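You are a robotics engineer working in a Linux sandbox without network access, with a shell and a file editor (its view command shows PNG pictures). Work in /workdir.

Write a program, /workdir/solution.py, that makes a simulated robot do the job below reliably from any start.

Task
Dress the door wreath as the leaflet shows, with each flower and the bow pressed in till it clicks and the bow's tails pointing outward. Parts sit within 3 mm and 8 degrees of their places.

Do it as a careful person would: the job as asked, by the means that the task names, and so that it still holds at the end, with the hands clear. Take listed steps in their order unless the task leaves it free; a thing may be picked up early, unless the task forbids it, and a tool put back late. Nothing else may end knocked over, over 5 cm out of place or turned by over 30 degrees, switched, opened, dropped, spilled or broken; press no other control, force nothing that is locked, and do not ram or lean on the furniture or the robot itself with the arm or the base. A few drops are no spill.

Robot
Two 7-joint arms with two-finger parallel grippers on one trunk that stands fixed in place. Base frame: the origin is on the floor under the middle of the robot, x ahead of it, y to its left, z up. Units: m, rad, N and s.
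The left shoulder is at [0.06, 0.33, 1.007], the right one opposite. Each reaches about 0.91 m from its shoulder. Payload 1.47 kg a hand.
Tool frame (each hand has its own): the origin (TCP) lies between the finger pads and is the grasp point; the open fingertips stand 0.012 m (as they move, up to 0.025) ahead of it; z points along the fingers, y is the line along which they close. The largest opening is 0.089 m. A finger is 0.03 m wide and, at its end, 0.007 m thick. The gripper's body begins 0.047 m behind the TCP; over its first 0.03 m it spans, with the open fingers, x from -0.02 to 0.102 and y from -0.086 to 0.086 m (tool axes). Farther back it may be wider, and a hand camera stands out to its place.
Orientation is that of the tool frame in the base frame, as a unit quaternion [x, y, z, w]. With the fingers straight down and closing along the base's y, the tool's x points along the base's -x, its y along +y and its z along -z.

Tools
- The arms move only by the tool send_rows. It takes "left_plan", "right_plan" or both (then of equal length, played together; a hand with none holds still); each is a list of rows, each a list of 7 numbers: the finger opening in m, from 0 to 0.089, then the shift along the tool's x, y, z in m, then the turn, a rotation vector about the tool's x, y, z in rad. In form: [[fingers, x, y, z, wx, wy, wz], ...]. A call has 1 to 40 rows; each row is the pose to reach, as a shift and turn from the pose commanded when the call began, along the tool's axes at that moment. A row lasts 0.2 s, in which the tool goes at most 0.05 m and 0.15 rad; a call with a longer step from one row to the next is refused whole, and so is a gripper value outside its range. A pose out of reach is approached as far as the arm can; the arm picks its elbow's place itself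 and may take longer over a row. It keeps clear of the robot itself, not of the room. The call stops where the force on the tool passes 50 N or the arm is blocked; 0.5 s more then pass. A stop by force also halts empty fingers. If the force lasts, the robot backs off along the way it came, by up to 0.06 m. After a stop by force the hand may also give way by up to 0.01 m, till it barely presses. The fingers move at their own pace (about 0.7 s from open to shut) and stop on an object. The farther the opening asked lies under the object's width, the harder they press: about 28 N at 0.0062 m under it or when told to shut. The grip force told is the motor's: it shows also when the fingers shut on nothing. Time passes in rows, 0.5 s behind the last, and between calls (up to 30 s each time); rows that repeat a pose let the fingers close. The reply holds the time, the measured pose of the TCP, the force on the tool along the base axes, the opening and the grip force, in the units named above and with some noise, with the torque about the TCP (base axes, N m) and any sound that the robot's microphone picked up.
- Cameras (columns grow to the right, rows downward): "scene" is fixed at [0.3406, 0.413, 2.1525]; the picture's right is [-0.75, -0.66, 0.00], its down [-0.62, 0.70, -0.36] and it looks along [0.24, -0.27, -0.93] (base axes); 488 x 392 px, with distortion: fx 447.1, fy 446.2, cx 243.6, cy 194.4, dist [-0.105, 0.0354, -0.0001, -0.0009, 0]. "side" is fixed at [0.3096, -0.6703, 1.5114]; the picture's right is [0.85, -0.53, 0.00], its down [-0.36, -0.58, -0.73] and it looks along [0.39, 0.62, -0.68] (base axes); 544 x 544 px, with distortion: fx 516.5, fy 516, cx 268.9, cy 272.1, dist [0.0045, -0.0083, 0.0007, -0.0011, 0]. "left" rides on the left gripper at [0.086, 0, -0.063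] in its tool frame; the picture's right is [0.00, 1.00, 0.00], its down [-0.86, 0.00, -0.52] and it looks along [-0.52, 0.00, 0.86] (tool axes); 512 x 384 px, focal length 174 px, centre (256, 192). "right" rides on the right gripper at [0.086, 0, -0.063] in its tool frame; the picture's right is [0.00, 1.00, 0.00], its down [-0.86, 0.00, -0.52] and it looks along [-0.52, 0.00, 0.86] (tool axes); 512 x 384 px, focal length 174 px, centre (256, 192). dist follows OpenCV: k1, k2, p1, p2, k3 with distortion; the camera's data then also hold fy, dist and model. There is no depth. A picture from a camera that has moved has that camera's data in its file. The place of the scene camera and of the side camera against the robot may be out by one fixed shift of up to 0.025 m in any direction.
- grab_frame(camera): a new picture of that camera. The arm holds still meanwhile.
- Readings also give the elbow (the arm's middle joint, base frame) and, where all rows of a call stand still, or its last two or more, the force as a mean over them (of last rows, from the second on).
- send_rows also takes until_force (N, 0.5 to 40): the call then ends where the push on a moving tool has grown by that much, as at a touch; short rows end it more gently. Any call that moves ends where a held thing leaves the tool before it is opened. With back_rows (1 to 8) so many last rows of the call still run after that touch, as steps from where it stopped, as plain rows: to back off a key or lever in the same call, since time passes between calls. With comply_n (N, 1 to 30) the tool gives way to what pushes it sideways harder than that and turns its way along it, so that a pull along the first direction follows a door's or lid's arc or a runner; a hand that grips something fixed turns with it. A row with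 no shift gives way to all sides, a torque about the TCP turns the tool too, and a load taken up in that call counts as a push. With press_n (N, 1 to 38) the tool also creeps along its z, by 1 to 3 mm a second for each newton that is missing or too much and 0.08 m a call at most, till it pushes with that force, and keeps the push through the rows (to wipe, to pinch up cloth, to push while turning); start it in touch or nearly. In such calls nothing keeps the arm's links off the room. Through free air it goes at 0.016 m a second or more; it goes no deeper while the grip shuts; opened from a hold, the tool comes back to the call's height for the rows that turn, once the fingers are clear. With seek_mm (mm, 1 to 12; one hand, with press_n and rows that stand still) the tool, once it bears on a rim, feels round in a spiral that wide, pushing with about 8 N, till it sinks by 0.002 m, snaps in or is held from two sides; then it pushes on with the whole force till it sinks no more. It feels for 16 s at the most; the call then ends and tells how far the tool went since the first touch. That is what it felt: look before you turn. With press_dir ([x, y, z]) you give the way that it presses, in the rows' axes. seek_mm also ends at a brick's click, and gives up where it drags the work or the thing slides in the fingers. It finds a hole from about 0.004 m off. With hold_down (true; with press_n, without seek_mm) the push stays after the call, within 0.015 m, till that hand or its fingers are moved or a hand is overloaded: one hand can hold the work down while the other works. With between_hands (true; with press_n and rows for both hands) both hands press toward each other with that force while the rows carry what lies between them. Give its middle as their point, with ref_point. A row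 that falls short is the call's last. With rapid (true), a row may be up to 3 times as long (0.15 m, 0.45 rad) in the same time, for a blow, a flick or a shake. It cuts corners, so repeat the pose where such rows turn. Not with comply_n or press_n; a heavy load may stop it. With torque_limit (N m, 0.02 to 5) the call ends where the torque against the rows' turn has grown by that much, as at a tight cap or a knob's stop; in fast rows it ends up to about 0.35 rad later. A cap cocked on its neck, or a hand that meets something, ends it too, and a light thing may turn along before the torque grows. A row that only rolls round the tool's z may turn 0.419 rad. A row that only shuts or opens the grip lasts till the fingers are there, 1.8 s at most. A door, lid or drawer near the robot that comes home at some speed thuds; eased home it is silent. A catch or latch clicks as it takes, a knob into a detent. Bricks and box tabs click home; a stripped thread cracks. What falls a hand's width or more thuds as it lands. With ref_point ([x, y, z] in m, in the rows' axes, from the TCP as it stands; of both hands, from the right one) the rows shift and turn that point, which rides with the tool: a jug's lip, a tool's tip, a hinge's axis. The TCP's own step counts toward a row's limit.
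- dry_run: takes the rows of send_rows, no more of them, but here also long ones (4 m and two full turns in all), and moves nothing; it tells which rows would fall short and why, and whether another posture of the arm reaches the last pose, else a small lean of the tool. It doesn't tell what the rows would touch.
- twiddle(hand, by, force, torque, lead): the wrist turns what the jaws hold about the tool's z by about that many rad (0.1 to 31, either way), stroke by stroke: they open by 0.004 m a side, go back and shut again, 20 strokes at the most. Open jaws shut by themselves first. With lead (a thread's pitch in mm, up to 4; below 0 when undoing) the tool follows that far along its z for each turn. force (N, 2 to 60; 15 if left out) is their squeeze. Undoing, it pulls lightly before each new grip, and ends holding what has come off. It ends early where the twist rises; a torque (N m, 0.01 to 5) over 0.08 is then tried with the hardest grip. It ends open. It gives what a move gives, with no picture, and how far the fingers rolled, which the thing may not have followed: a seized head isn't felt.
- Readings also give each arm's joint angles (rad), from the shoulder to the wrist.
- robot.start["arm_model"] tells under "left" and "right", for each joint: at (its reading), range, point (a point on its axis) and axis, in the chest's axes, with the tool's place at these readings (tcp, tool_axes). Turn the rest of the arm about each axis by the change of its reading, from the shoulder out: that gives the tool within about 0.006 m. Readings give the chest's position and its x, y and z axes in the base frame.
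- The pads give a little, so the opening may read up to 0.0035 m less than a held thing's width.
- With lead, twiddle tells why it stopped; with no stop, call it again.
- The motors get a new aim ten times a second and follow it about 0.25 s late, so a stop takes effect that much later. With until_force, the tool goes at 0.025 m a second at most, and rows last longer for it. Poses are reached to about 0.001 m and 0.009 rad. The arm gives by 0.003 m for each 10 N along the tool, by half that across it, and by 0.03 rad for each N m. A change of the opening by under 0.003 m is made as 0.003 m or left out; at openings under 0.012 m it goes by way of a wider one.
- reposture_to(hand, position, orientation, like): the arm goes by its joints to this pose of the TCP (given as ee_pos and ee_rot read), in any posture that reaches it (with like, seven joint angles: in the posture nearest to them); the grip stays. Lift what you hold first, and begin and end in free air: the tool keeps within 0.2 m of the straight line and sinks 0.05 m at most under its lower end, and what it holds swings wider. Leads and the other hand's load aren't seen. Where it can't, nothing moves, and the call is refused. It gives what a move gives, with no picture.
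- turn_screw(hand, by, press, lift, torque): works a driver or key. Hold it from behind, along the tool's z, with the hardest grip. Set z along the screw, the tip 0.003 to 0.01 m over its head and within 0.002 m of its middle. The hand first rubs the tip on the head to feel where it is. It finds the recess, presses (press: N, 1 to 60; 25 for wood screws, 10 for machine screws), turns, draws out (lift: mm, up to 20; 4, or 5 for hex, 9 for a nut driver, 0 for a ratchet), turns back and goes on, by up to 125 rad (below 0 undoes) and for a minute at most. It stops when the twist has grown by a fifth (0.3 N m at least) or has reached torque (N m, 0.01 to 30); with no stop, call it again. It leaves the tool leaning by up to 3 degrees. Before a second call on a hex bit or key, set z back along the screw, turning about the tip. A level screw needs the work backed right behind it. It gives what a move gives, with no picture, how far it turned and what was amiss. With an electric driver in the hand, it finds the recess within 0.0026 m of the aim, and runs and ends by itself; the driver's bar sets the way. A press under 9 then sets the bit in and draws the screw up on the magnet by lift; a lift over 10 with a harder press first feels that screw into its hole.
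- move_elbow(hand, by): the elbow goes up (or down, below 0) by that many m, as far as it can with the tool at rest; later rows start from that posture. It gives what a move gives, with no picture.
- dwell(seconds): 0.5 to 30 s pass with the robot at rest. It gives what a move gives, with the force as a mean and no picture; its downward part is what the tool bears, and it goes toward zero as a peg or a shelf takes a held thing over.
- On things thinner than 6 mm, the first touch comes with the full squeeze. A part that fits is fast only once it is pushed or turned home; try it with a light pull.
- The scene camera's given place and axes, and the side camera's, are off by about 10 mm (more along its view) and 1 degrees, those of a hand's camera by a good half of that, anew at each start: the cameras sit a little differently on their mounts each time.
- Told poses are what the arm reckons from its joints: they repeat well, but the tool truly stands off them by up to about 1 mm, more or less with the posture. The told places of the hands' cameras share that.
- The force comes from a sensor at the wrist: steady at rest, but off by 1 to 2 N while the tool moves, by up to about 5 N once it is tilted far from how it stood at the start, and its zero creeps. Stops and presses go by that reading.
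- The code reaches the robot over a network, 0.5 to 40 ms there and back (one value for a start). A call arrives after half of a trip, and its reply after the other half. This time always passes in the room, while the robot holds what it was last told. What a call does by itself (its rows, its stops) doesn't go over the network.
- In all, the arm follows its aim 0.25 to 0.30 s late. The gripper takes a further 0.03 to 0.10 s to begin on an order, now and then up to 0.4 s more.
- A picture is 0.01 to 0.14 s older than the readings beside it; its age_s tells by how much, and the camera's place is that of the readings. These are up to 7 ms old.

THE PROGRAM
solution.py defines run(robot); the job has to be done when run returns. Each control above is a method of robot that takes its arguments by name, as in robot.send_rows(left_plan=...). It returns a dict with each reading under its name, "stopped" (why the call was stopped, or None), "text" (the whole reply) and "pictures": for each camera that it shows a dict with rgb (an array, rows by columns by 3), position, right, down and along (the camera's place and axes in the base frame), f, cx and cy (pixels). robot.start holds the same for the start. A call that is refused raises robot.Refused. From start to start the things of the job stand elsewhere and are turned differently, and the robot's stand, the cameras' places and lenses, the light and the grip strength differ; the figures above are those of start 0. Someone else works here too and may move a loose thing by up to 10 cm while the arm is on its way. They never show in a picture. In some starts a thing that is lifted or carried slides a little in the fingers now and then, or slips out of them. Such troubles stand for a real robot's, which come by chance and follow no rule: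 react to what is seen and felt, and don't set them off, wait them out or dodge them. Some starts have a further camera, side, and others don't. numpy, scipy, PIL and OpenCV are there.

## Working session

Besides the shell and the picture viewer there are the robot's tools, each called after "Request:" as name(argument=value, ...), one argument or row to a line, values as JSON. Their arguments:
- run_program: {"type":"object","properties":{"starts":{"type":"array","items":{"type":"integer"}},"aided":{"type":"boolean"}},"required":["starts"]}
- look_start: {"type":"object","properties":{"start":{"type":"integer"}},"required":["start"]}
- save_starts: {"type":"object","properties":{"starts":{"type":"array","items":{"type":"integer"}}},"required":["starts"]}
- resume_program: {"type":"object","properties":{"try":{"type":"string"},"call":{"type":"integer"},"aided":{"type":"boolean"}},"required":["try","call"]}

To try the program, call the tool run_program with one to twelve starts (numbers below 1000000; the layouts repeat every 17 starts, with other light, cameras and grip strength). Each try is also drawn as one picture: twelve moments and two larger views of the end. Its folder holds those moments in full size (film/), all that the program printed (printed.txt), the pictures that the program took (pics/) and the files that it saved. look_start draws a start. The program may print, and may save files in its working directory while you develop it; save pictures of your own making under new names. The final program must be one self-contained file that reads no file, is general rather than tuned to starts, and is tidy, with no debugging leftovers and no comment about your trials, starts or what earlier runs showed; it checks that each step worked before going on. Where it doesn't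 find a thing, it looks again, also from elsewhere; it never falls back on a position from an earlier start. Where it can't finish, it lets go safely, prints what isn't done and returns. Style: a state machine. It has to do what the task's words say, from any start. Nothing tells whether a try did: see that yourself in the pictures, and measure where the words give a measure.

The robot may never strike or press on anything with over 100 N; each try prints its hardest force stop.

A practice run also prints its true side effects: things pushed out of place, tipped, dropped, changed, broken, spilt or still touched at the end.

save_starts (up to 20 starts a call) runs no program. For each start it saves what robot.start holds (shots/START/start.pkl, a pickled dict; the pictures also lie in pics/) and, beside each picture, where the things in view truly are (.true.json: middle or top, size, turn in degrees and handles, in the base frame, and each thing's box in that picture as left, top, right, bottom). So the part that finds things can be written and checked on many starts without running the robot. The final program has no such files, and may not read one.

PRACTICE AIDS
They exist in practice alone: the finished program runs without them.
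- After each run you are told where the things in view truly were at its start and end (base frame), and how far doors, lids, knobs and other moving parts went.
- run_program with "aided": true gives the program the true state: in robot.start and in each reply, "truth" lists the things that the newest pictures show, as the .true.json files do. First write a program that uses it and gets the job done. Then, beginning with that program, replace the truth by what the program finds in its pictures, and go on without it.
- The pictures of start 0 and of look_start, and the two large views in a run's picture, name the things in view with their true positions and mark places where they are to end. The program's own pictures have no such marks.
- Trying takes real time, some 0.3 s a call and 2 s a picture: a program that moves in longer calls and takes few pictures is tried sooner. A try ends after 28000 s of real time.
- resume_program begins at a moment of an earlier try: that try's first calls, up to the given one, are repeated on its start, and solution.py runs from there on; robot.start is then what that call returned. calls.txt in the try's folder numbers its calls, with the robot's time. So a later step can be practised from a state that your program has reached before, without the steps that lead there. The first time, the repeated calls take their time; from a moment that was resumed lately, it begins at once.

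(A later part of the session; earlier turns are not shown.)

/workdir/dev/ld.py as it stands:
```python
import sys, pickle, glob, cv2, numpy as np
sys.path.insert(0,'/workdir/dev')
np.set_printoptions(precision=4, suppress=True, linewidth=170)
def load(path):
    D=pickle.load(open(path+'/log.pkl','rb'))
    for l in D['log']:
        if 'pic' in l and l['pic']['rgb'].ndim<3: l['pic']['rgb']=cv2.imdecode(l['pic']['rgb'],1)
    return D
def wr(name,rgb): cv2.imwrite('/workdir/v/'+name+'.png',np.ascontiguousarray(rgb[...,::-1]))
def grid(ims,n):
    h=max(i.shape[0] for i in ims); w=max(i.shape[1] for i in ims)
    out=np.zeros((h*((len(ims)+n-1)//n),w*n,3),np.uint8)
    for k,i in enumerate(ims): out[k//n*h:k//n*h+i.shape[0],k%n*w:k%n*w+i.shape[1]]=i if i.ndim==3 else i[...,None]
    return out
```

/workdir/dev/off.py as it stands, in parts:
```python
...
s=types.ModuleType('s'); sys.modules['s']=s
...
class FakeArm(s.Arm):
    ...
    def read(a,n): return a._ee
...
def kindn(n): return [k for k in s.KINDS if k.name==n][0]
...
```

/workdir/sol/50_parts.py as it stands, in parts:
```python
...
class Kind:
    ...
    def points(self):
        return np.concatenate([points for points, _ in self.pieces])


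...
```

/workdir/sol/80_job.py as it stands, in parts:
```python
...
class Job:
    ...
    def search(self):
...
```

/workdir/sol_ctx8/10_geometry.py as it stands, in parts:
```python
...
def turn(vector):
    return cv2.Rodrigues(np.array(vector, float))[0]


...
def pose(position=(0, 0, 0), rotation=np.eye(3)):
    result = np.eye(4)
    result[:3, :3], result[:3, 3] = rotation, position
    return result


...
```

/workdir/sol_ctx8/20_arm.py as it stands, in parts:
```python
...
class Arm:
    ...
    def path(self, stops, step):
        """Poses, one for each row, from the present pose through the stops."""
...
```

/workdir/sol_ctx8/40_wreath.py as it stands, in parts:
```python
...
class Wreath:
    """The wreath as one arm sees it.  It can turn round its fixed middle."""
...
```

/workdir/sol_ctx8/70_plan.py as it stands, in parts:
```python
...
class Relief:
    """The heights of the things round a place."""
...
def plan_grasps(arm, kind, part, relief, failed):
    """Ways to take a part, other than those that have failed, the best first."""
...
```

Request:
run_program(
  starts=[71,72,73,74,75,76,77,78,79,80,81,82],
  aided=false,
)

```text
start 71: the program ran to its end; ended at 1566 s after 1176 calls; force stops 0; side effects: none; picture: runs/031_start71/film.png
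truly, at the start (base frame, m): leaf collar middle [0.754, 0.376, 0.745], turned -174.0 degrees; leaf collar middle [0.761, 0.262, 0.745], turned 67.0 degrees; leaf collar middle [0.761, -0.181, 0.745], turned 116.0 degrees; leaf collar middle [0.852, -0.369, 0.745], turned 165.0 degrees; blue ribbon bow middle [0.604, -0.447, 0.759], turned -44.0 degrees; purple paper rose middle [0.53, -0.413, 0.752], turned -11.0 degrees; red paper gerbera middle [0.56, 0.422, 0.762], turned -90.0 degrees; white paper daisy middle [0.751, 0.525, 0.758], turned 95.0 degrees; pink paper rose middle [0.835, -0.286, 0.752], turned -138.0 degrees; yellow paper gerbera middle [0.566, -0.293, 0.762], turned -89.0 degrees; white paper daisy middle [0.507, 0.273, 0.758], turned 2.0 degrees; white paper daisy middle [0.815, -0.479, 0.758], turned 79.0 degrees; yellow paper gerbera middle [0.636, 0.422, 0.762], turned -90.0 degrees; pink paper rose middle [0.602, 0.522, 0.752], turned -3.0 degrees; white paper daisy middle [0.529, -0.194, 0.762], turned -108.0 degrees; red paper gerbera middle [0.642, -0.22, 0.762], turned -89.0 degrees
truly, at the end (base frame, m): leaf collar middle [0.612, 0.149, 0.766], turned 159.0 degrees; leaf collar middle [0.769, 0.13, 0.766], turned 54.0 degrees; leaf collar middle [0.77, -0.029, 0.766], turned 133.0 degrees; leaf collar middle [0.612, -0.048, 0.766], turned -170.0 degrees; blue ribbon bow middle [0.548, 0.051, 0.767], turned -92.0 degrees; purple paper rose middle [0.574, -0.005, 0.77], turned 73.0 degrees; red paper gerbera middle [0.612, 0.149, 0.77], turned -117.0 degrees; white paper daisy middle [0.666, 0.17, 0.766], turned 61.0 degrees; pink paper rose middle [0.722, -0.062, 0.77], turned -176.0 degrees; yellow paper gerbera middle [0.77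, -0.029, 0.77], turned -59.0 degrees; white paper daisy middle [0.797, 0.079, 0.766], turned -35.0 degrees; white paper daisy middle [0.665, -0.069, 0.766], turned 92.0 degrees; yellow paper gerbera middle [0.77, 0.13, 0.77], turned -121.0 degrees; pink paper rose middle [0.723, 0.163, 0.77], turned -65.0 degrees; white paper daisy middle [0.796, 0.021, 0.766], turned -62.0 degrees; red paper gerbera middle [0.612, -0.048, 0.77], turned -75.0 degrees
The wreath is dressed.

start 72: the program ran to its end; ended at 1550 s after 1157 calls; force stops 0; side effects: none; picture: runs/031_start72/film.png
truly, at the start (base frame, m): leaf collar middle [0.866, 0.327, 0.745], turned -91.0 degrees; leaf collar middle [0.829, 0.203, 0.745], turned 164.0 degrees; leaf collar middle [0.745, -0.265, 0.745], turned -26.0 degrees; leaf collar middle [0.73, -0.371, 0.745], turned -2.0 degrees; blue ribbon bow middle [0.857, -0.492, 0.759], turned -119.0 degrees; purple paper rose middle [0.881, -0.326, 0.752], turned 79.0 degrees; red paper gerbera middle [0.673, 0.309, 0.762], turned 2.0 degrees; white paper daisy middle [0.5, 0.157, 0.758], turned -40.0 degrees; pink paper rose middle [0.701, -0.534, 0.752], turned -96.0 degrees; yellow paper gerbera middle [0.549, -0.469, 0.758], turned -144.0 degrees; white paper daisy middle [0.528, 0.417, 0.758], turned -5.0 degrees; white paper daisy middle [0.636, -0.278, 0.762], turned -90.0 degrees; yellow paper gerbera middle [0.613, 0.414, 0.758], turned 45.0 degrees; pink paper rose middle [0.709, 0.193, 0.752], turned 73.0 degrees; white paper daisy middle [0.509, -0.378, 0.758], turned 168.0 degrees; red paper gerbera middle [0.515, -0.252, 0.758], turned 43.0 degrees
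truly, at the end (base frame, m): leaf collar middle [0.612, 0.05, 0.766], turned -117.0 degrees; leaf collar middle [0.77, 0.031, 0.766], turned 148.0 degrees; leaf collar middle [0.611, -0.147, 0.766], turned -17.0 degrees; leaf collar middle [0.77, -0.128, 0.766], turned 18.0 degrees; blue ribbon bow middle [0.548, -0.049, 0.767], turned -90.0 degrees; purple paper rose middle [0.574, -0.105, 0.77], turned 60.0 degrees; red paper gerbera middle [0.612, 0.05, 0.77], turned -26.0 degrees; white paper daisy middle [0.797, -0.02, 0.766], turned -66.0 degrees; pink paper rose middle [0.723, -0.161, 0.77], turned -173.0 degrees; yellow paper gerbera middle [0.77, -0.128, 0.77], turned -37.0 degrees; white paper daisy middle [0.666, 0.07, 0.766], turned -29.0 degrees; white paper daisy middle [0.666, -0.168, 0.766], turned -78.0 degrees; yellow paper gerbera middle [0.77, 0.031, 0.77], turned 16.0 degrees; pink paper rose middle [0.723, 0.063, 0.77], turned 173.0 degrees; white paper daisy middle [0.797, -0.078, 0.766], turned -175.0 degrees; red paper gerbera middle [0.612, -0.148, 0.77], turned 67.0 degrees
red gerbera, insert: the right arm fell short
The wreath is dressed.

start 73: the program ran to its end; ended at 1491 s after 1134 calls; force stops 0; side effects: none; picture: runs/031_start73/film.png
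truly, at the start (base frame, m): leaf collar middle [0.843, 0.272, 0.745], turned 160.0 degrees; leaf collar middle [0.875, 0.158, 0.745], turned -170.0 degrees; leaf collar middle [0.739, -0.286, 0.745], turned -7.0 degrees; leaf collar middle [0.731, -0.403, 0.745], turned -171.0 degrees; blue ribbon bow middle [0.848, -0.34, 0.763], turned -94.0 degrees; purple paper rose middle [0.536, -0.493, 0.752], turned -21.0 degrees; red paper gerbera middle [0.56, 0.322, 0.762], turned -90.0 degrees; white paper daisy middle [0.573, 0.42, 0.758], turned -159.0 degrees; pink paper rose middle [0.636, -0.422, 0.766], turned -90.0 degrees; yellow paper gerbera middle [0.515, -0.408, 0.758], turned 178.0 degrees; white paper daisy middle [0.513, 0.184, 0.758], turned 170.0 degrees; white paper daisy middle [0.636, -0.278, 0.762], turned -90.0 degrees; yellow paper gerbera middle [0.683, 0.238, 0.758], turned 126.0 degrees; pink paper rose middle [0.786, 0.425, 0.752], turned 8.0 degrees; white paper daisy middle [0.511, -0.268, 0.758], turned 56.0 degrees; red paper gerbera middle [0.7, -0.502, 0.758], turned 40.0 degrees
truly, at the end (base frame, m): leaf collar middle [0.612, 0.051, 0.766], turned 139.0 degrees; leaf collar middle [0.771, 0.03, 0.766], turned 176.0 degrees; leaf collar middle [0.77, -0.129, 0.766], turned 9.0 degrees; leaf collar middle [0.612, -0.147, 0.766], turned -150.0 degrees; blue ribbon bow middle [0.548, -0.048, 0.767], turned -90.0 degrees; purple paper rose middle [0.574, -0.104, 0.77], turned -14.0 degrees; red paper gerbera middle [0.612, 0.05, 0.77], turned -115.0 degrees; white paper daisy middle [0.666, 0.07, 0.766], turned 178.0 degrees; pink paper rose middle [0.722, -0.161, 0.77], turned -65.0 degrees; yellow paper gerbera middle [0.77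, -0.129, 0.77], turned -162.0 degrees; white paper daisy middle [0.797, -0.021, 0.766], turned 135.0 degrees; white paper daisy middle [0.796, -0.078, 0.766], turned -65.0 degrees; yellow paper gerbera middle [0.77, 0.03, 0.77], turned 99.0 degrees; pink paper rose middle [0.723, 0.063, 0.77], turned 94.0 degrees; white paper daisy middle [0.665, -0.168, 0.766], turned 68.0 degrees; red paper gerbera middle [0.611, -0.147, 0.77], turned 74.0 degrees
The wreath is dressed.

start 74: the program ran to its end; ended at 674 s after 557 calls; force stops 0; side effects: none; picture: runs/031_start74/film.png
truly, at the start (base frame, m): leaf collar middle [0.726, 0.413, 0.745], turned -98.0 degrees; leaf collar middle [0.778, 0.273, 0.745], turned -140.0 degrees; leaf collar middle [0.82, -0.17, 0.745], turned 58.0 degrees; leaf collar middle [0.884, -0.383, 0.745], turned -7.0 degrees; blue ribbon bow middle [0.755, -0.476, 0.759], turned -23.0 degrees; purple paper rose middle [0.558, -0.403, 0.752], turned -61.0 degrees; red paper gerbera middle [0.56, 0.422, 0.762], turned -90.0 degrees; white paper daisy middle [0.633, 0.52, 0.758], turned -44.0 degrees; pink paper rose middle [0.764, -0.276, 0.752], turned -32.0 degrees; yellow paper gerbera middle [0.522, -0.289, 0.761], turned 144.0 degrees; white paper daisy middle [0.56, 0.278, 0.762], turned -90.0 degrees; white paper daisy middle [0.627, -0.429, 0.758], turned 5.0 degrees; yellow paper gerbera middle [0.636, 0.422, 0.762], turned -90.0 degrees; pink paper rose middle [0.522, 0.508, 0.752], turned 153.0 degrees; white paper daisy middle [0.507, -0.173, 0.758], turned -66.0 degrees; red paper gerbera middle [0.635, -0.241, 0.762], turned -89.0 degrees
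truly, at the end (base frame, m): leaf collar middle [0.611, 0.15, 0.766], turned -128.0 degrees; leaf collar middle [0.769, 0.131, 0.766], turned -153.0 degrees; leaf collar middle [0.769, -0.028, 0.766], turned 70.0 degrees; leaf collar middle [0.954, -0.36, 0.745], turned -8.0 degrees; blue ribbon bow middle [0.755, -0.476, 0.759], turned -23.0 degrees; purple paper rose middle [0.558, -0.403, 0.752], turned -61.0 degrees; red paper gerbera middle [0.56, 0.422, 0.762], turned -90.0 degrees; white paper daisy middle [0.633, 0.52, 0.758], turned -44.0 degrees; pink paper rose middle [0.764, -0.276, 0.752], turned -32.0 degrees; yellow paper gerbera middle [0.522, -0.289, 0.761], turned 144.0 degrees; white paper daisy middle [0.56, 0.278, 0.762], turned -90.0 degrees; white paper daisy middle [0.627, -0.429, 0.758], turned 5.0 degrees; yellow paper gerbera middle [0.636, 0.422, 0.762], turned -90.0 degrees; pink paper rose middle [0.522, 0.508, 0.752], turned 153.0 degrees; white paper daisy middle [0.507, -0.173, 0.758], turned -66.0 degrees; red paper gerbera middle [0.635, -0.241, 0.762], turned -89.0 degrees
collar, pick: it is no longer where it was seen
collar, pick: there is no room to take it
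collar, pick: there is no room to take it
collar, pick: there is no room to take it
collar, pick: there is no room to take it
collar, pick: there is no room to take it
collar, pick: there is no room to take it
collar, pick: there is no room to take it
collar, pick: there is no room to take it
Not done: socket 8 lacks its collar; socket 11 lacks its yellow gerbera; socket 8 lacks its red gerbera; socket 1 lacks its yellow gerbera; socket 4 lacks its red gerbera; socket 2 lacks its pink rose; socket 5 lacks its purple rose; socket 10 lacks its pink rose; socket 7 lacks its purple rose; socket 12 lacks its daisy; socket 9 lacks its daisy; socket 0 lacks its daisy; socket 3 lacks its daisy; socket 6 lacks its bow

start 75: the program ran to its end; ended at 1691 s after 1247 calls; force stops 0; side effects: none; picture: runs/031_start75/film.png
truly, at the start (base frame, m): leaf collar middle [0.737, 0.412, 0.745], turned 151.0 degrees; leaf collar middle [0.792, 0.275, 0.745], turned 29.0 degrees; leaf collar middle [0.745, -0.165, 0.745], turned -26.0 degrees; leaf collar middle [0.754, -0.275, 0.745], turned 2.0 degrees; blue ribbon bow middle [0.937, -0.237, 0.759], turned 89.0 degrees; purple paper rose middle [0.568, -0.245, 0.766], turned -88.0 degrees; red paper gerbera middle [0.554, 0.518, 0.758], turned 24.0 degrees; white paper daisy middle [0.636, 0.35, 0.762], turned -90.0 degrees; pink paper rose middle [0.617, -0.392, 0.752], turned -170.0 degrees; yellow paper gerbera middle [0.57, -0.317, 0.762], turned -88.0 degrees; white paper daisy middle [0.56, 0.278, 0.762], turned -90.0 degrees; white paper daisy middle [0.641, -0.171, 0.762], turned -88.0 degrees; yellow paper gerbera middle [0.637, 0.469, 0.758], turned 106.0 degrees; pink paper rose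 middle [0.487, 0.357, 0.75], turned -173.0 degrees; white paper daisy middle [0.517, -0.182, 0.753], turned 106.0 degrees; red paper gerbera middle [0.705, -0.464, 0.758], turned -170.0 degrees
truly, at the end (base frame, m): leaf collar middle [0.61, 0.149, 0.766], turned 130.0 degrees; leaf collar middle [0.768, 0.131, 0.766], turned 24.0 degrees; leaf collar middle [0.613, -0.049, 0.766], turned -14.0 degrees; leaf collar middle [0.77, -0.028, 0.766], turned 20.0 degrees; blue ribbon bow middle [0.548, 0.05, 0.767], turned -90.0 degrees; purple paper rose middle [0.574, -0.006, 0.77], turned -113.0 degrees; red paper gerbera middle [0.61, 0.149, 0.77], turned -12.0 degrees; white paper daisy middle [0.664, 0.17, 0.766], turned -100.0 degrees; pink paper rose middle [0.723, -0.061, 0.77], turned -143.0 degrees; yellow paper gerbera middle [0.77, -0.028, 0.77], turned -59.0 degrees; white paper daisy middle [0.796, 0.081, 0.766], turned -99.0 degrees; white paper daisy middle [0.796, 0.023, 0.766], turned -81.0 degrees; yellow paper gerbera middle [0.769, 0.131, 0.77], turned 10.0 degrees; pink paper rose middle [0.721, 0.163, 0.77], turned 154.0 degrees; white paper daisy middle [0.666, -0.069, 0.766], turned 129.0 degrees; red paper gerbera middle [0.612, -0.049, 0.77], turned -133.0 degrees
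pink rose, insert: it did not go into its socket
The wreath is dressed.

start 76: the program ran to its end; ended at 1744 s after 1289 calls; force stops 0; side effects: none; picture: runs/031_start76/film.png
truly, at the start (base frame, m): leaf collar middle [0.873, 0.304, 0.745], turned 131.0 degrees; leaf collar middle [0.733, 0.185, 0.745], turned -168.0 degrees; leaf collar middle [0.729, -0.289, 0.745], turned -11.0 degrees; leaf collar middle [0.86, -0.461, 0.745], turned 134.0 degrees; blue ribbon bow middle [0.747, -0.548, 0.759], turned 85.0 degrees; purple paper rose middle [0.636, -0.223, 0.752], turned 63.0 degrees; red paper gerbera middle [0.497, 0.319, 0.758], turned 148.0 degrees; white paper daisy middle [0.731, 0.395, 0.758], turned -74.0 degrees; pink paper rose middle [0.847, -0.288, 0.752], turned -163.0 degrees; yellow paper gerbera middle [0.509, -0.44, 0.754], turned 57.0 degrees; white paper daisy middle [0.702, 0.297, 0.758], turned 87.0 degrees; white paper daisy middle [0.715, -0.376, 0.758], turned -17.0 degrees; yellow paper gerbera middle [0.601, 0.408, 0.758], turned 79.0 degrees; pink paper rose middle [0.555, 0.23, 0.766], turned -87.0 degrees; white paper daisy middle [0.56, -0.278, 0.762], turned -90.0 degrees; red paper gerbera middle [0.631, -0.527, 0.758], turned -113.0 degrees
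truly, at the end (base frame, m): leaf collar middle [0.769, 0.03, 0.766], turned 116.0 degrees; leaf collar middle [0.612, 0.05, 0.766], turned 180.0 degrees; leaf collar middle [0.77, -0.129, 0.766], turned -2.0 degrees; leaf collar middle [0.612, -0.148, 0.766], turned 158.0 degrees; blue ribbon bow middle [0.548, -0.048, 0.767], turned -91.0 degrees; purple paper rose middle [0.574, -0.104, 0.77], turned -24.0 degrees; red paper gerbera middle [0.612, 0.05, 0.77], turned 126.0 degrees; white paper daisy middle [0.666, 0.07, 0.766], turned -75.0 degrees; pink paper rose middle [0.722, -0.161, 0.77], turned 178.0 degrees; yellow paper gerbera middle [0.77, -0.129, 0.77], turned -34.0 degrees; white paper daisy middle [0.797, -0.021, 0.766], turned 40.0 degrees; white paper daisy middle [0.665, -0.168, 0.766], turned -6.0 degrees; yellow paper gerbera middle [0.77, 0.03, 0.77], turned 57.0 degrees; pink paper rose middle [0.723, 0.063, 0.77], turned -95.0 degrees; white paper daisy middle [0.796, -0.078, 0.766], turned -67.0 degrees; red paper gerbera middle [0.611, -0.147, 0.77], turned -78.0 degrees
collar, pick: it is no longer where it was seen
purple rose, insert: it has slid in the fingers on the way
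daisy, pick: the fingers met something on the way down
daisy, insert: it has slid in the fingers on the way
bow, insert: it has slid in the fingers at the socket
The wreath is dressed.

start 77: the program ran to its end; ended at 1626 s after 1199 calls; force stops 0; side effects: none; picture: runs/031_start77/film.png
truly, at the start (base frame, m): leaf collar middle [0.74, 0.375, 0.745], turned -171.0 degrees; leaf collar middle [0.811, 0.244, 0.745], turned -3.0 degrees; leaf collar middle [0.745, -0.215, 0.745], turned -26.0 degrees; leaf collar middle [0.864, -0.25, 0.745], turned 15.0 degrees; blue ribbon bow middle [0.633, -0.495, 0.759], turned 83.0 degrees; purple paper rose middle [0.542, -0.457, 0.752], turned 160.0 degrees; red paper gerbera middle [0.56, 0.372, 0.762], turned -90.0 degrees; white paper daisy middle [0.849, 0.407, 0.758], turned -70.0 degrees; pink paper rose middle [0.821, -0.525, 0.752], turned -47.0 degrees; yellow paper gerbera middle [0.56, -0.372, 0.762], turned -90.0 degrees; white paper daisy middle [0.567, 0.501, 0.758], turned -45.0 degrees; white paper daisy middle [0.636, -0.228, 0.762], turned -90.0 degrees; yellow paper gerbera middle [0.74, 0.462, 0.758], turned 96.0 degrees; pink paper rose middle [0.508, 0.215, 0.752], turned -93.0 degrees; white paper daisy middle [0.523, -0.201, 0.762], turned -117.0 degrees; red paper gerbera middle [0.636, -0.3, 0.762], turned -90.0 degrees
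truly, at the end (base frame, m): leaf collar middle [0.613, 0.099, 0.766], turned 157.0 degrees; leaf collar middle [0.77, 0.08, 0.766], turned -18.0 degrees; leaf collar middle [0.611, -0.098, 0.766], turned -17.0 degrees; leaf collar middle [0.769, -0.08, 0.766], turned 28.0 degrees; blue ribbon bow middle [0.548, 0.001, 0.767], turned -90.0 degrees; purple paper rose middle [0.573, -0.055, 0.77], turned -180.0 degrees; red paper gerbera middle [0.612, 0.1, 0.77], turned -115.0 degrees; white paper daisy middle [0.796, 0.029, 0.766], turned -127.0 degrees; pink paper rose middle [0.722, -0.112, 0.77], turned -109.0 degrees; yellow paper gerbera middle [0.769, -0.08, 0.77], turned -61.0 degrees; white paper daisy middle [0.666, 0.12, 0.766], turned -58.0 degrees; white paper daisy middle [0.665, -0.118, 0.766], turned -89.0 degrees; yellow paper gerbera middle [0.77, 0.08, 0.77], turned 67.0 degrees; pink paper rose middle [0.723, 0.113, 0.77], turned -165.0 degrees; white paper daisy middle [0.796, -0.029, 0.766], turned 139.0 degrees; red paper gerbera middle [0.611, -0.098, 0.77], turned -75.0 degrees
collar, insert: it did not go into its socket
bow, pick: it is no longer where it was seen
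The wreath is dressed.

start 78: the program ran to its end; ended at 1574 s after 1152 calls; force stops 0; side effects: none; picture: runs/031_start78/film.png
truly, at the start (base frame, m): leaf collar middle [0.839, 0.379, 0.745], turned -6.0 degrees; leaf collar middle [0.786, 0.267, 0.745], turned -68.0 degrees; leaf collar middle [0.745, -0.165, 0.745], turned -25.0 degrees; leaf collar middle [0.745, -0.265, 0.745], turned 5.0 degrees; blue ribbon bow middle [0.723, -0.355, 0.763], turned -90.0 degrees; purple paper rose middle [0.909, -0.354, 0.752], turned 73.0 degrees; red paper gerbera middle [0.651, 0.532, 0.758], turned -84.0 degrees; white paper daisy middle [0.516, 0.487, 0.758], turned -101.0 degrees; pink paper rose middle [0.598, -0.417, 0.752], turned 175.0 degrees; yellow paper gerbera middle [0.516, -0.267, 0.762], turned -54.0 degrees; white paper daisy middle [0.509, 0.253, 0.758], turned -39.0 degrees; white paper daisy middle [0.725, -0.472, 0.758], turned 15.0 degrees; yellow paper gerbera middle [0.636, 0.422, 0.762], turned -90.0 degrees; pink paper rose middle [0.742, 0.496, 0.752], turned 16.0 degrees; white paper daisy middle [0.549, -0.172, 0.762], turned -88.0 degrees; red paper gerbera middle [0.628, -0.242, 0.762], turned -88.0 degrees
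truly, at the end (base frame, m): leaf collar middle [0.612, 0.15, 0.766], turned -26.0 degrees; leaf collar middle [0.77, 0.131, 0.766], turned -81.0 degrees; leaf collar middle [0.612, -0.047, 0.766], turned -15.0 degrees; leaf collar middle [0.77, -0.028, 0.766], turned 20.0 degrees; blue ribbon bow middle [0.548, 0.051, 0.767], turned -89.0 degrees; purple paper rose middle [0.574, -0.004, 0.77], turned 56.0 degrees; red paper gerbera middle [0.612, 0.15, 0.77], turned -120.0 degrees; white paper daisy middle [0.665, 0.17, 0.766], turned -104.0 degrees; pink paper rose middle [0.723, -0.061, 0.77], turned -168.0 degrees; yellow paper gerbera middle [0.77, -0.028, 0.77], turned -25.0 degrees; white paper daisy middle [0.796, 0.08, 0.766], turned -74.0 degrees; white paper daisy middle [0.666, -0.068, 0.766], turned 37.0 degrees; yellow paper gerbera middle [0.77, 0.131, 0.77], turned -119.0 degrees; pink paper rose middle [0.722, 0.164, 0.77], turned -66.0 degrees; white paper daisy middle [0.796, 0.023, 0.766], turned -92.0 degrees; red paper gerbera middle [0.612, -0.047, 0.77], turned -73.0 degrees
daisy, pick: the fingers met something on the way down
bow, insert: it has slid in the fingers on the way
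The wreath is dressed.

start 79: the program ran to its end; ended at 1543 s after 1142 calls; force stops 0; side effects: none; picture: runs/031_start79/film.png
truly, at the start (base frame, m): leaf collar middle [0.736, 0.39, 0.745], turned 91.0 degrees; leaf collar middle [0.747, 0.276, 0.745], turned -85.0 degrees; leaf collar middle [0.825, -0.174, 0.745], turned -3.0 degrees; leaf collar middle [0.852, -0.359, 0.745], turned -43.0 degrees; blue ribbon bow middle [0.559, -0.421, 0.759], turned 24.0 degrees; purple paper rose middle [0.564, -0.236, 0.766], turned -87.0 degrees; red paper gerbera middle [0.505, 0.458, 0.758], turned 119.0 degrees; white paper daisy middle [0.636, 0.35, 0.762], turned -90.0 degrees; pink paper rose middle [0.848, -0.267, 0.752], turned 1.0 degrees; yellow paper gerbera middle [0.521, -0.307, 0.758], turned 36.0 degrees; white paper daisy middle [0.485, 0.32, 0.758], turned -31.0 degrees; white paper daisy middle [0.636, -0.16, 0.762], turned -87.0 degrees; yellow paper gerbera middle [0.625, 0.502, 0.758], turned -105.0 degrees; pink paper rose middle [0.759, 0.519, 0.752], turned 75.0 degrees; white paper daisy middle [0.511, -0.177, 0.758], turned 35.0 degrees; red paper gerbera middle [0.651, -0.43, 0.758], turned 72.0 degrees
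truly, at the end (base frame, m): leaf collar middle [0.613, 0.149, 0.766], turned 67.0 degrees; leaf collar middle [0.77, 0.13, 0.766], turned -90.0 degrees; leaf collar middle [0.613, -0.049, 0.766], turned 17.0 degrees; leaf collar middle [0.77, -0.03, 0.766], turned -11.0 degrees; blue ribbon bow middle [0.549, 0.05, 0.767], turned -91.0 degrees; purple paper rose middle [0.574, -0.006, 0.77], turned -117.0 degrees; red paper gerbera middle [0.612, 0.149, 0.77], turned 93.0 degrees; white paper daisy middle [0.666, 0.169, 0.766], turned -103.0 degrees; pink paper rose middle [0.723, -0.062, 0.77], turned -109.0 degrees; yellow paper gerbera middle [0.771, -0.029, 0.77], turned 49.0 degrees; white paper daisy middle [0.797, 0.079, 0.766], turned -74.0 degrees; white paper daisy middle [0.797, 0.021, 0.766], turned -80.0 degrees; yellow paper gerbera middle [0.77, 0.13, 0.77], turned -141.0 degrees; pink paper rose middle [0.723, 0.162, 0.77], turned 166.0 degrees; white paper daisy middle [0.666, -0.069, 0.766], turned 38.0 degrees; red paper gerbera middle [0.613, -0.049, 0.77], turned 104.0 degrees
daisy, insert: it has slid in the fingers on the way
The wreath is dressed.

start 80: the program ran to its end; ended at 1727 s after 1260 calls; force stops 0; side effects: none; picture: runs/031_start80/film.png
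truly, at the start (base frame, m): leaf collar middle [0.834, 0.369, 0.745], turned 58.0 degrees; leaf collar middle [0.874, 0.229, 0.745], turned -176.0 degrees; leaf collar middle [0.745, -0.215, 0.745], turned -26.0 degrees; leaf collar middle [0.758, -0.323, 0.745], turned 15.0 degrees; blue ribbon bow middle [0.819, -0.447, 0.759], turned 160.0 degrees; purple paper rose middle [0.635, -0.45, 0.752], turned 160.0 degrees; red paper gerbera middle [0.548, 0.37, 0.762], turned -89.0 degrees; white paper daisy middle [0.794, 0.471, 0.758], turned -150.0 degrees; pink paper rose middle [0.655, -0.538, 0.752], turned -149.0 degrees; yellow paper gerbera middle [0.56, -0.372, 0.762], turned -90.0 degrees; white paper daisy middle [0.505, 0.292, 0.758], turned 84.0 degrees; white paper daisy middle [0.636, -0.228, 0.762], turned -90.0 degrees; yellow paper gerbera middle [0.706, 0.346, 0.758], turned 8.0 degrees; pink paper rose middle [0.607, 0.188, 0.766], turned -106.0 degrees; white paper daisy middle [0.51, -0.235, 0.753], turned 92.0 degrees; red paper gerbera middle [0.567, -0.51, 0.758], turned 14.0 degrees
truly, at the end (base frame, m): leaf collar middle [0.612, 0.099, 0.766], turned 38.0 degrees; leaf collar middle [0.77, 0.08, 0.766], turned 175.0 degrees; leaf collar middle [0.612, -0.099, 0.766], turned -16.0 degrees; leaf collar middle [0.77, -0.078, 0.766], turned 29.0 degrees; blue ribbon bow middle [0.548, 0.0, 0.767], turned -90.0 degrees; purple paper rose middle [0.574, -0.056, 0.77], turned 169.0 degrees; red paper gerbera middle [0.611, 0.099, 0.77], turned -115.0 degrees; white paper daisy middle [0.665, 0.119, 0.766], turned -156.0 degrees; pink paper rose middle [0.722, -0.112, 0.77], turned -151.0 degrees; yellow paper gerbera middle [0.77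, -0.079, 0.77], turned -60.0 degrees; white paper daisy middle [0.796, 0.029, 0.766], turned 30.0 degrees; white paper daisy middle [0.796, -0.028, 0.766], turned -75.0 degrees; yellow paper gerbera middle [0.769, 0.08, 0.77], turned -11.0 degrees; pink paper rose middle [0.722, 0.113, 0.77], turned -104.0 degrees; white paper daisy middle [0.665, -0.119, 0.766], turned 94.0 degrees; red paper gerbera middle [0.612, -0.099, 0.77], turned 53.0 degrees
collar, pick: it is no longer where it was seen
bow, pick: the fingers did not get hold of it
bow, insert: it has slid in the fingers on the way
The wreath is dressed.

start 81: the program ran to its end; ended at 1572 s after 1178 calls; force stops 0; side effects: none; picture: runs/031_start81/film.png
truly, at the start (base frame, m): leaf collar middle [0.882, 0.251, 0.745], turned 34.0 degrees; leaf collar middle [0.75, 0.163, 0.745], turned -173.0 degrees; leaf collar middle [0.745, -0.265, 0.745], turned -26.0 degrees; leaf collar middle [0.729, -0.373, 0.745], turned 2.0 degrees; blue ribbon bow middle [0.755, -0.555, 0.759], turned -94.0 degrees; purple paper rose middle [0.49, -0.055, 0.752], turned 104.0 degrees; red paper gerbera middle [0.757, 0.434, 0.758], turned 39.0 degrees; white paper daisy middle [0.636, 0.25, 0.762], turned -90.0 degrees; pink paper rose middle [0.639, -0.418, 0.766], turned -87.0 degrees; yellow paper gerbera middle [0.563, -0.422, 0.762], turned -87.0 degrees; white paper daisy middle [0.493, 0.179, 0.758], turned -47.0 degrees; white paper daisy middle [0.523, -0.358, 0.762], turned -7.0 degrees; yellow paper gerbera middle [0.644, 0.426, 0.758], turned 79.0 degrees; pink paper rose middle [0.703, 0.295, 0.752], turned 85.0 degrees; white paper daisy middle [0.643, -0.549, 0.758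], turned 69.0 degrees; red paper gerbera middle [0.52, -0.287, 0.762], turned -164.0 degrees
truly, at the end (base frame, m): leaf collar middle [0.77, 0.029, 0.766], turned 10.0 degrees; leaf collar middle [0.613, 0.051, 0.766], turned 169.0 degrees; leaf collar middle [0.611, -0.147, 0.766], turned -18.0 degrees; leaf collar middle [0.77, -0.129, 0.766], turned 18.0 degrees; blue ribbon bow middle [0.548, -0.047, 0.767], turned -90.0 degrees; purple paper rose middle [0.573, -0.103, 0.77], turned 84.0 degrees; red paper gerbera middle [0.613, 0.051, 0.77], turned 2.0 degrees; white paper daisy middle [0.797, -0.022, 0.766], turned -125.0 degrees; pink paper rose middle [0.721, -0.162, 0.77], turned -63.0 degrees; yellow paper gerbera middle [0.769, -0.13, 0.77], turned -59.0 degrees; white paper daisy middle [0.667, 0.07, 0.766], turned -39.0 degrees; white paper daisy middle [0.796, -0.079, 0.766], turned -129.0 degrees; yellow paper gerbera middle [0.771, 0.03, 0.77], turned 50.0 degrees; pink paper rose middle [0.724, 0.063, 0.77], turned -180.0 degrees; white paper daisy middle [0.664, -0.168, 0.766], turned 101.0 degrees; red paper gerbera middle [0.611, -0.147, 0.77], turned -147.0 degrees
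bow, insert: it has slid in the fingers on the way
The wreath is dressed.

start 82: the program ran to its end; ended at 1675 s after 1250 calls; force stops 0; side effects: none; picture: runs/031_start82/film.png
truly, at the start (base frame, m): leaf collar middle [0.744, 0.359, 0.745], turned 25.0 degrees; leaf collar middle [0.745, 0.173, 0.745], turned -176.0 degrees; leaf collar middle [0.776, -0.272, 0.745], turned -27.0 degrees; leaf collar middle [0.914, -0.298, 0.745], turned 45.0 degrees; blue ribbon bow middle [0.682, -0.556, 0.759], turned 11.0 degrees; purple paper rose middle [0.521, -0.517, 0.752], turned 178.0 degrees; red paper gerbera middle [0.513, 0.274, 0.758], turned -13.0 degrees; white paper daisy middle [0.849, 0.241, 0.758], turned -167.0 degrees; pink paper rose middle [0.813, -0.596, 0.752], turned -24.0 degrees; yellow paper gerbera middle [0.54, -0.403, 0.762], turned -97.0 degrees; white paper daisy middle [0.692, 0.25, 0.753], turned -57.0 degrees; white paper daisy middle [0.727, -0.363, 0.758], turned 8.0 degrees; yellow paper gerbera middle [0.55, 0.396, 0.758], turned -75.0 degrees; pink paper rose middle [0.695, 0.467, 0.752], turned -105.0 degrees; white paper daisy middle [0.556, -0.26, 0.762], turned -97.0 degrees; red paper gerbera middle [0.623, -0.341, 0.762], turned -97.0 degrees
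truly, at the end (base frame, m): leaf collar middle [0.612, 0.05, 0.766], turned 6.0 degrees; leaf collar middle [0.77, 0.03, 0.766], turned 165.0 degrees; leaf collar middle [0.769, -0.129, 0.766], turned -16.0 degrees; leaf collar middle [0.611, -0.147, 0.766], turned 63.0 degrees; blue ribbon bow middle [0.548, -0.048, 0.767], turned -90.0 degrees; purple paper rose middle [0.573, -0.104, 0.77], turned -171.0 degrees; red paper gerbera middle [0.613, 0.05, 0.77], turned -39.0 degrees; white paper daisy middle [0.797, -0.022, 0.766], turned 158.0 degrees; pink paper rose middle [0.721, -0.162, 0.77], turned -110.0 degrees; yellow paper gerbera middle [0.769, -0.13, 0.77], turned -63.0 degrees; white paper daisy middle [0.667, 0.07, 0.766], turned -36.0 degrees; white paper daisy middle [0.664, -0.168, 0.766], turned 31.0 degrees; yellow paper gerbera middle [0.771, 0.03, 0.77], turned -143.0 degrees; pink paper rose middle [0.724, 0.063, 0.77], turned 166.0 degrees; white paper daisy middle [0.796, -0.079, 0.766], turned -80.0 degrees; red paper gerbera middle [0.611, -0.147, 0.77], turned -82.0 degrees
collar, insert: it has slid in the fingers on the way
pink rose, insert: it has slid in the fingers on the way
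daisy, insert: it has slid in the fingers on the way
The wreath is dressed.
```

View /workdir/runs/031_start74/film.png

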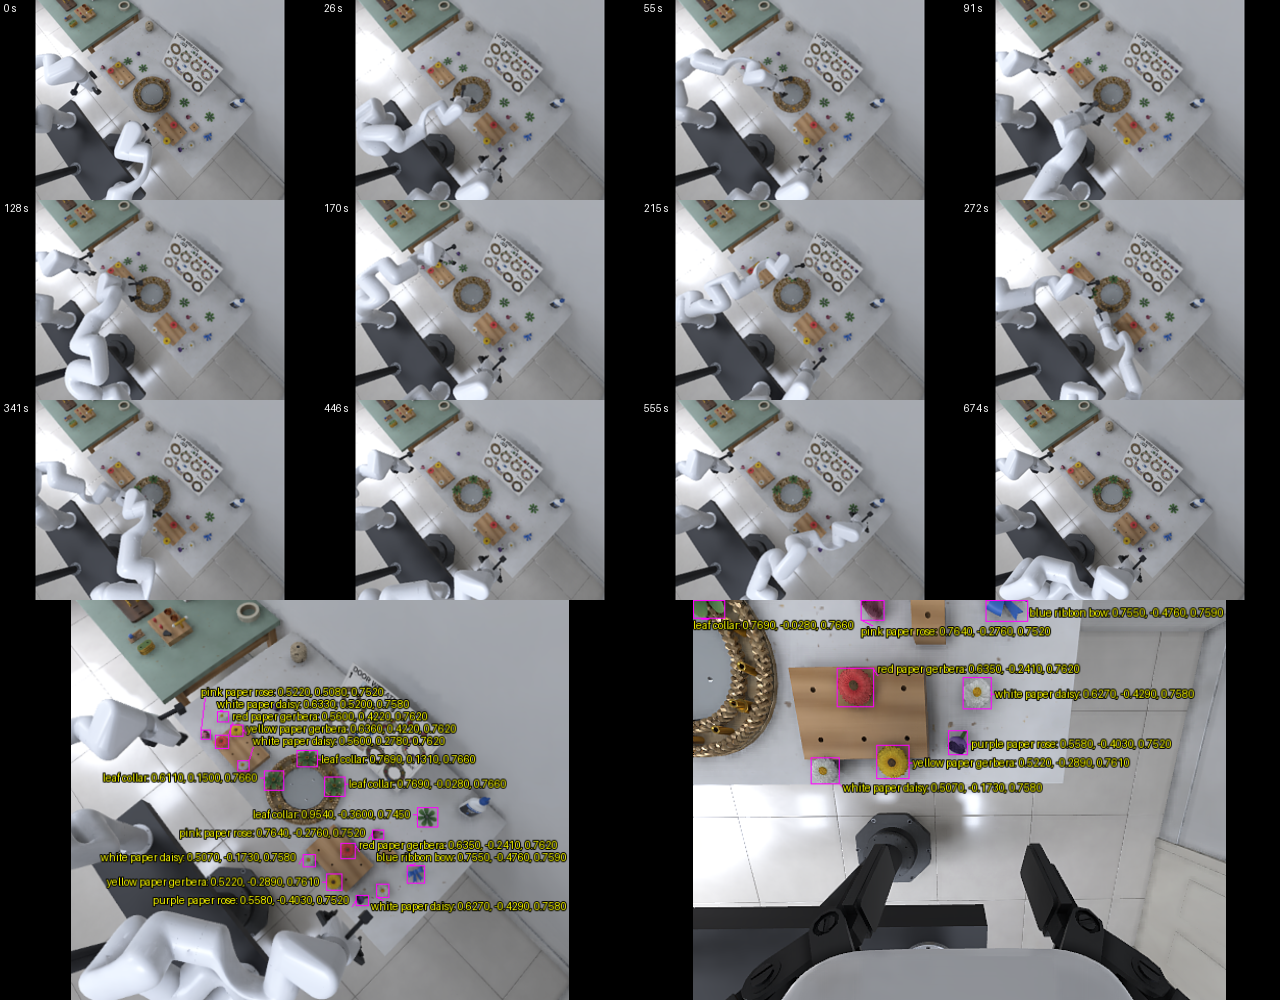

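```bash
cd /workdir; ls runs/031_start74 runs/031_start74/pics | head -30; ls runs/031_start74/pics | wc -l; cat dev/tail_drop.py; python - <<'E'
import json,glob
t=json.load(open(glob.glob('/workdir/shots/6/pics/*scene.true.json')[0]))
print(type(t)); 
for x in (t if isinstance(t,list) else t.get('things',[]))[:3]: print(x)
E
```

```text
runs/031_start74:
calls.txt
film
film.png
pics
printed.txt
solution.py

runs/031_start74/pics:
000_left.json
000_left.png
000_right.json
000_right.png
000_scene.json
000_scene.png
000_side.json
000_side.png
009_left.json
009_left.png
012_left.json
012_left.png
015_left.json
015_left.png
020_left.json
020_left.png
024_left.json
024_left.png
027_left.json
027_left.png
031_left.json
292
# ---- fault injection
_rng=np.random.default_rng()
_asend=Arm.send
def _as(self,rows,**o):
    j=CUR['job']; st=j.step
    if self is j.arm and st.held is not None and getattr(st,'dropped',0)<DROPS and CUR['state'] in ('measure','insert') and not o and len(rows)>=6 and self.pose[2,3]>0.79 and _rng.random()<0.3:
        st.dropped=getattr(st,'dropped',0)+1
        k=_rng.integers(1,len(rows)-1)
        rows=[r if n<k else [min(OPEN,r[0]+0.014)]+r[1:] for n,r in enumerate(rows[:k+3])]
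        _asend(self,rows); self.set_gap(self.asked_gap)
        raise Trouble(f'DROP at {self.pose[:3,3].round(2)}')
    return _asend(self,rows,**o)
Arm.send=_as
_fin=Job.finish
def _fi(self):
    st=self.step; line=(st.kind,st.socket)
    if line not in self.placed and line in LEAFLET and len(self.wreaths)==2:
        print('GIVEN UP',st.kind.name,st.socket)
        if st.held is not None and self.arm.holds():
            self.arm.travel(pose([0.6,0.58*self.arm.sign,0.82],attitude(0,0.3)),within=1); self.arm.set_gap(OPEN)
        LEAFLET.remove(line); self.step=Step(*line); return State.NEXT
    return _fin(self)
Job.finish=_fi
DROPS=1
<class 'dict'>
{'name': 'leaf collar', 'centre': [0.726, 0.413, 0.745], 'size': [0.078, 0.074, 0.01], 'yaw': -98.0, 'tilt': 0, 'foot_top_z': [0.74, 0.75], 'box': [109, 170, 133, 195]}
{'name': 'leaf collar', 'centre': [0.778, 0.273, 0.745], 'size': [0.078, 0.074, 0.01], 'yaw': -140.0, 'tilt': 0, 'foot_top_z': [0.74, 0.75], 'box': [153, 151, 178, 176]}
{'name': 'leaf collar', 'centre': [0.82, -0.17, 0.745], 'size': [0.078, 0.074, 0.01], 'yaw': 58.0, 'tilt': 0, 'foot_top_z': [0.74, 0.75], 'box': [296, 130, 320, 153]}
```

```bash
cd /workdir && cat > dev/reach.py <<'E'
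import sys; sys.path[:0]=['/workdir/dev']
from off import *
from multiprocessing import Pool
a=FakeArm('right'); w=s.Wreath(np.array([0.68,0.05,0.767]),0.0)
def lim(arg):
    kn,lean,yaw=arg; k=kindn(kn)
    R=s.turn(s.UP*np.radians(yaw))@s.turn([0,np.radians(lean),0]); lo,hi=0.78,0.96
    for _ in range(6):
        r=(lo+hi)/2; head=np.array([0.06+r,-0.33,0]); foot=head-R@k.head; foot[2]=0.74-np.min(k.points@R[2]); P=s.pose(foot,R)
        g=s.plan_grasps(a,k,P,s.Relief(head,w,[]),[])
        lo,hi=(r,hi) if g else (lo,r)
    return round(lo,3)
if __name__=='__main__':
    with Pool(8) as p:
        for k in (s.COLLAR,s.YELLOW,s.PINK,s.DAISY,s.BOW):
            yaws=[0] if k is s.COLLAR else [0,30,60,90,120,150,180]
            print(k.name,p.map(lim,[(k.name,np.degrees(k.lean),y) for y in yaws]))
E
time python dev/reach.py; nproc
python - <<'E'
import glob,re,numpy as np,pickle
# where the mover put things, from aided logs
for d in sorted(glob.glob('/workdir/runs/0[12]*')+glob.glob('/workdir/runs/030*')):
    f=glob.glob(d+'/printed.txt')
    if f and 'no longer' in open(f[0]).read():
        L=open(f[0]).read().split('\n')
        for i,l in enumerate(L):
            if 'no longer' in l:
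                b=[x for x in L[:i] if x.strip().startswith('fit')][-1:]; c=[x for x in L[i:] if x.strip().startswith('fit')][:1]
                g=lambda x:np.array([float(v) for v in re.search(r'at \[(.*?)\]',x)[1].split()])
                if b and c: p,q=g(b[0]),g(c[0]); r=lambda p:np.hypot(p[0]-0.06,abs(p[1])-0.33); print(d[-11:],l.split(',')[0],p,q,'moved %.3f r %.3f -> %.3f'%(np.linalg.norm((p-q)[:2]),r(p),r(q)))
E
```

```text
collar [0.887]
yellow gerbera [0.904, 0.901, 0.898, 0.873, 0.87, 0.89, 0.895]
pink rose [0.898, 0.898, 0.895, 0.893, 0.893, 0.895, 0.898]
daisy [0.907, 0.904, 0.898, 0.862, 0.847, 0.884, 0.89]
bow [0.895, 0.893, 0.845, 0.788, 0.842, 0.887, 0.89]
2
013_start18 collar [ 0.729 -0.17   0.746] [ 0.78  -0.163  0.746] moved 0.051 r 0.688 -> 0.739
013_start27 daisy [ 0.725 -0.472  0.758] [ 0.695 -0.506  0.753] moved 0.045 r 0.680 -> 0.659
016_start20 bow [ 0.604 -0.447  0.759] [ 0.612 -0.373  0.752] moved 0.074 r 0.556 -> 0.554
021_start17 bow [ 0.857 -0.39   0.761] [ 0.846 -0.46   0.76 ] moved 0.071 r 0.799 -> 0.797
025_start35 collar [ 0.729 -0.169  0.745] [ 0.776 -0.093  0.745] moved 0.089 r 0.688 -> 0.754
025_start41 yellow gerbera [0.637 0.468 0.758] [0.681 0.511 0.754] moved 0.062 r 0.593 -> 0.647
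025_start44 daisy [0.509 0.252 0.758] [0.501 0.255 0.742] moved 0.009 r 0.456 -> 0.447
025_start48 collar [ 0.914 -0.297  0.745] [ 0.932 -0.21   0.745] moved 0.089 r 0.855 -> 0.880
026_start37 daisy [ 0.815 -0.479  0.758] [ 0.833 -0.524  0.753] moved 0.048 r 0.770 -> 0.797
026_start38 daisy [ 0.665 -0.059  0.772] [ 0.667 -0.06   0.773] moved 0.002 r 0.663 -> 0.664
027_start44 collar [0.786 0.265 0.744] [0.862 0.248 0.745] moved 0.078 r 0.729 -> 0.806
027_start45 red gerbera [ 0.651 -0.43   0.758] [ 0.608 -0.485  0.757] moved 0.070 r 0.599 -> 0.569
028_start51 collar [0.744 0.395 0.744] [0.758 0.331 0.745] moved 0.066 r 0.687 -> 0.698
028_start54 bow [ 0.604 -0.448  0.76 ] [ 0.689 -0.415  0.755] moved 0.091 r 0.557 -> 0.635
028_start56 collar [0.844 0.272 0.745] [0.795 0.306 0.744] moved 0.060 r 0.786 -> 0.735
030_start62 collar [0.736 0.39  0.745] [0.778 0.32  0.745] moved 0.082 r 0.679 -> 0.718
030_start69 daisy [0.835 0.474 0.759] [0.925 0.493 0.753] moved 0.092 r 0.788 -> 0.880
real	0m13.997s
user	0m14.950s
sys	0m0.569s
```

```bash
cd /workdir && grep -c "no room" runs/02[5-9]*/printed.txt runs/03*/printed.txt | grep -v ":0"; for f in $(grep -l "no room" runs/02[5-9]*/printed.txt runs/030*/printed.txt); do echo "# $f"; grep -B3 -A0 "no room" $f | grep -v "^--" | cut -c1-150 | head -12; done; sed -n 1,400p runs/031_start74/calls.txt | tail -5; grep -n "" runs/031_start74/calls.txt | awk -F'[ :]+' '{print}' | sed -n '395,440p' | cut -c1-110
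```

```text
runs/026_start36/printed.txt:16
runs/026_start37/printed.txt:8
runs/031_start74/printed.txt:8
# runs/026_start36/printed.txt
  [1282] inspect l
   fit #187 q0.89 at [0.625 0.125 0.753] tilt 61
  [1292] pick l
purple rose, pick: there is no room to take it
  [1318] inspect l
   fit #196 q0.89 at [0.625 0.125 0.752] tilt 60
  [1325] pick l
purple rose, pick: there is no room to take it
  [1519] inspect r
   fit #227 q0.88 at [0.625 0.125 0.752] tilt 60
  [1531] pick l
purple rose, pick: there is no room to take it
# runs/026_start37/printed.txt
  [2357] inspect r
   fit #350 q0.81 at [ 0.562 -0.079  0.761] tilt 45 | err [-0.2  0.3 -0.3] true tilt 46 yawerr -20.3
  [2365] pick r
bow, pick: there is no room to take it
  [2389] inspect r
   fit #359 q0.80 at [ 0.562 -0.079  0.761] tilt 45 | err [-0.1  0.4 -0.5] true tilt 46 yawerr -20.1
  [2397] pick r
bow, pick: there is no room to take it
  [2426] inspect r
   fit #370 q0.82 at [ 0.562 -0.079  0.761] tilt 45 | err [-0.3  0.3 -0.1] true tilt 46 yawerr -20.0
  [2434] pick r
bow, pick: there is no room to take it
396 505.4 s send_rows
397 505.5 s grab_frame
398 505.5 s dry_run
399 508.1 s send_rows
400 508.2 s grab_frame
395:395 503.2 s dry_run
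396:396 505.4 s send_rows
397:397 505.5 s grab_frame
398:398 505.5 s dry_run
399:399 508.1 s send_rows
400:400 508.2 s grab_frame
401:401 509.5 s send_rows
402:402 509.6 s dry_run
403:403 512.6 s send_rows
404:404 512.6 s grab_frame
405:405 512.7 s dry_run
406:406 514.7 s send_rows
407:407 514.7 s grab_frame
408:408 514.8 s dry_run
409:409 516.9 s send_rows
410:410 517.0 s grab_frame
411:411 520.8 s send_rows
412:412 521.0 s dry_run
413:413 524.5 s send_rows
414:414 524.5 s dry_run
415:415 526.5 s send_rows
416:416 526.6 s grab_frame
417:417 526.6 s dry_run
418:418 529.2 s send_rows
419:419 529.3 s grab_frame
420:420 529.3 s dry_run
421:421 531.9 s send_rows
422:422 532.0 s grab_frame
423:423 532.0 s dry_run
424:424 535.2 s send_rows
425:425 535.2 s dry_run
426:426 537.2 s send_rows
427:427 537.3 s grab_frame
428:428 537.3 s dry_run
429:429 539.9 s send_rows
430:430 539.9 s grab_frame
431:431 540.0 s dry_run
432:432 542.4 s send_rows
433:433 542.4 s grab_frame
434:434 543.8 s send_rows
435:435 543.8 s dry_run
436:436 547.4 s send_rows
437:437 547.4 s grab_frame
438:438 547.5 s dry_run
439:439 549.5 s send_rows
440:440 549.5 s grab_frame
```

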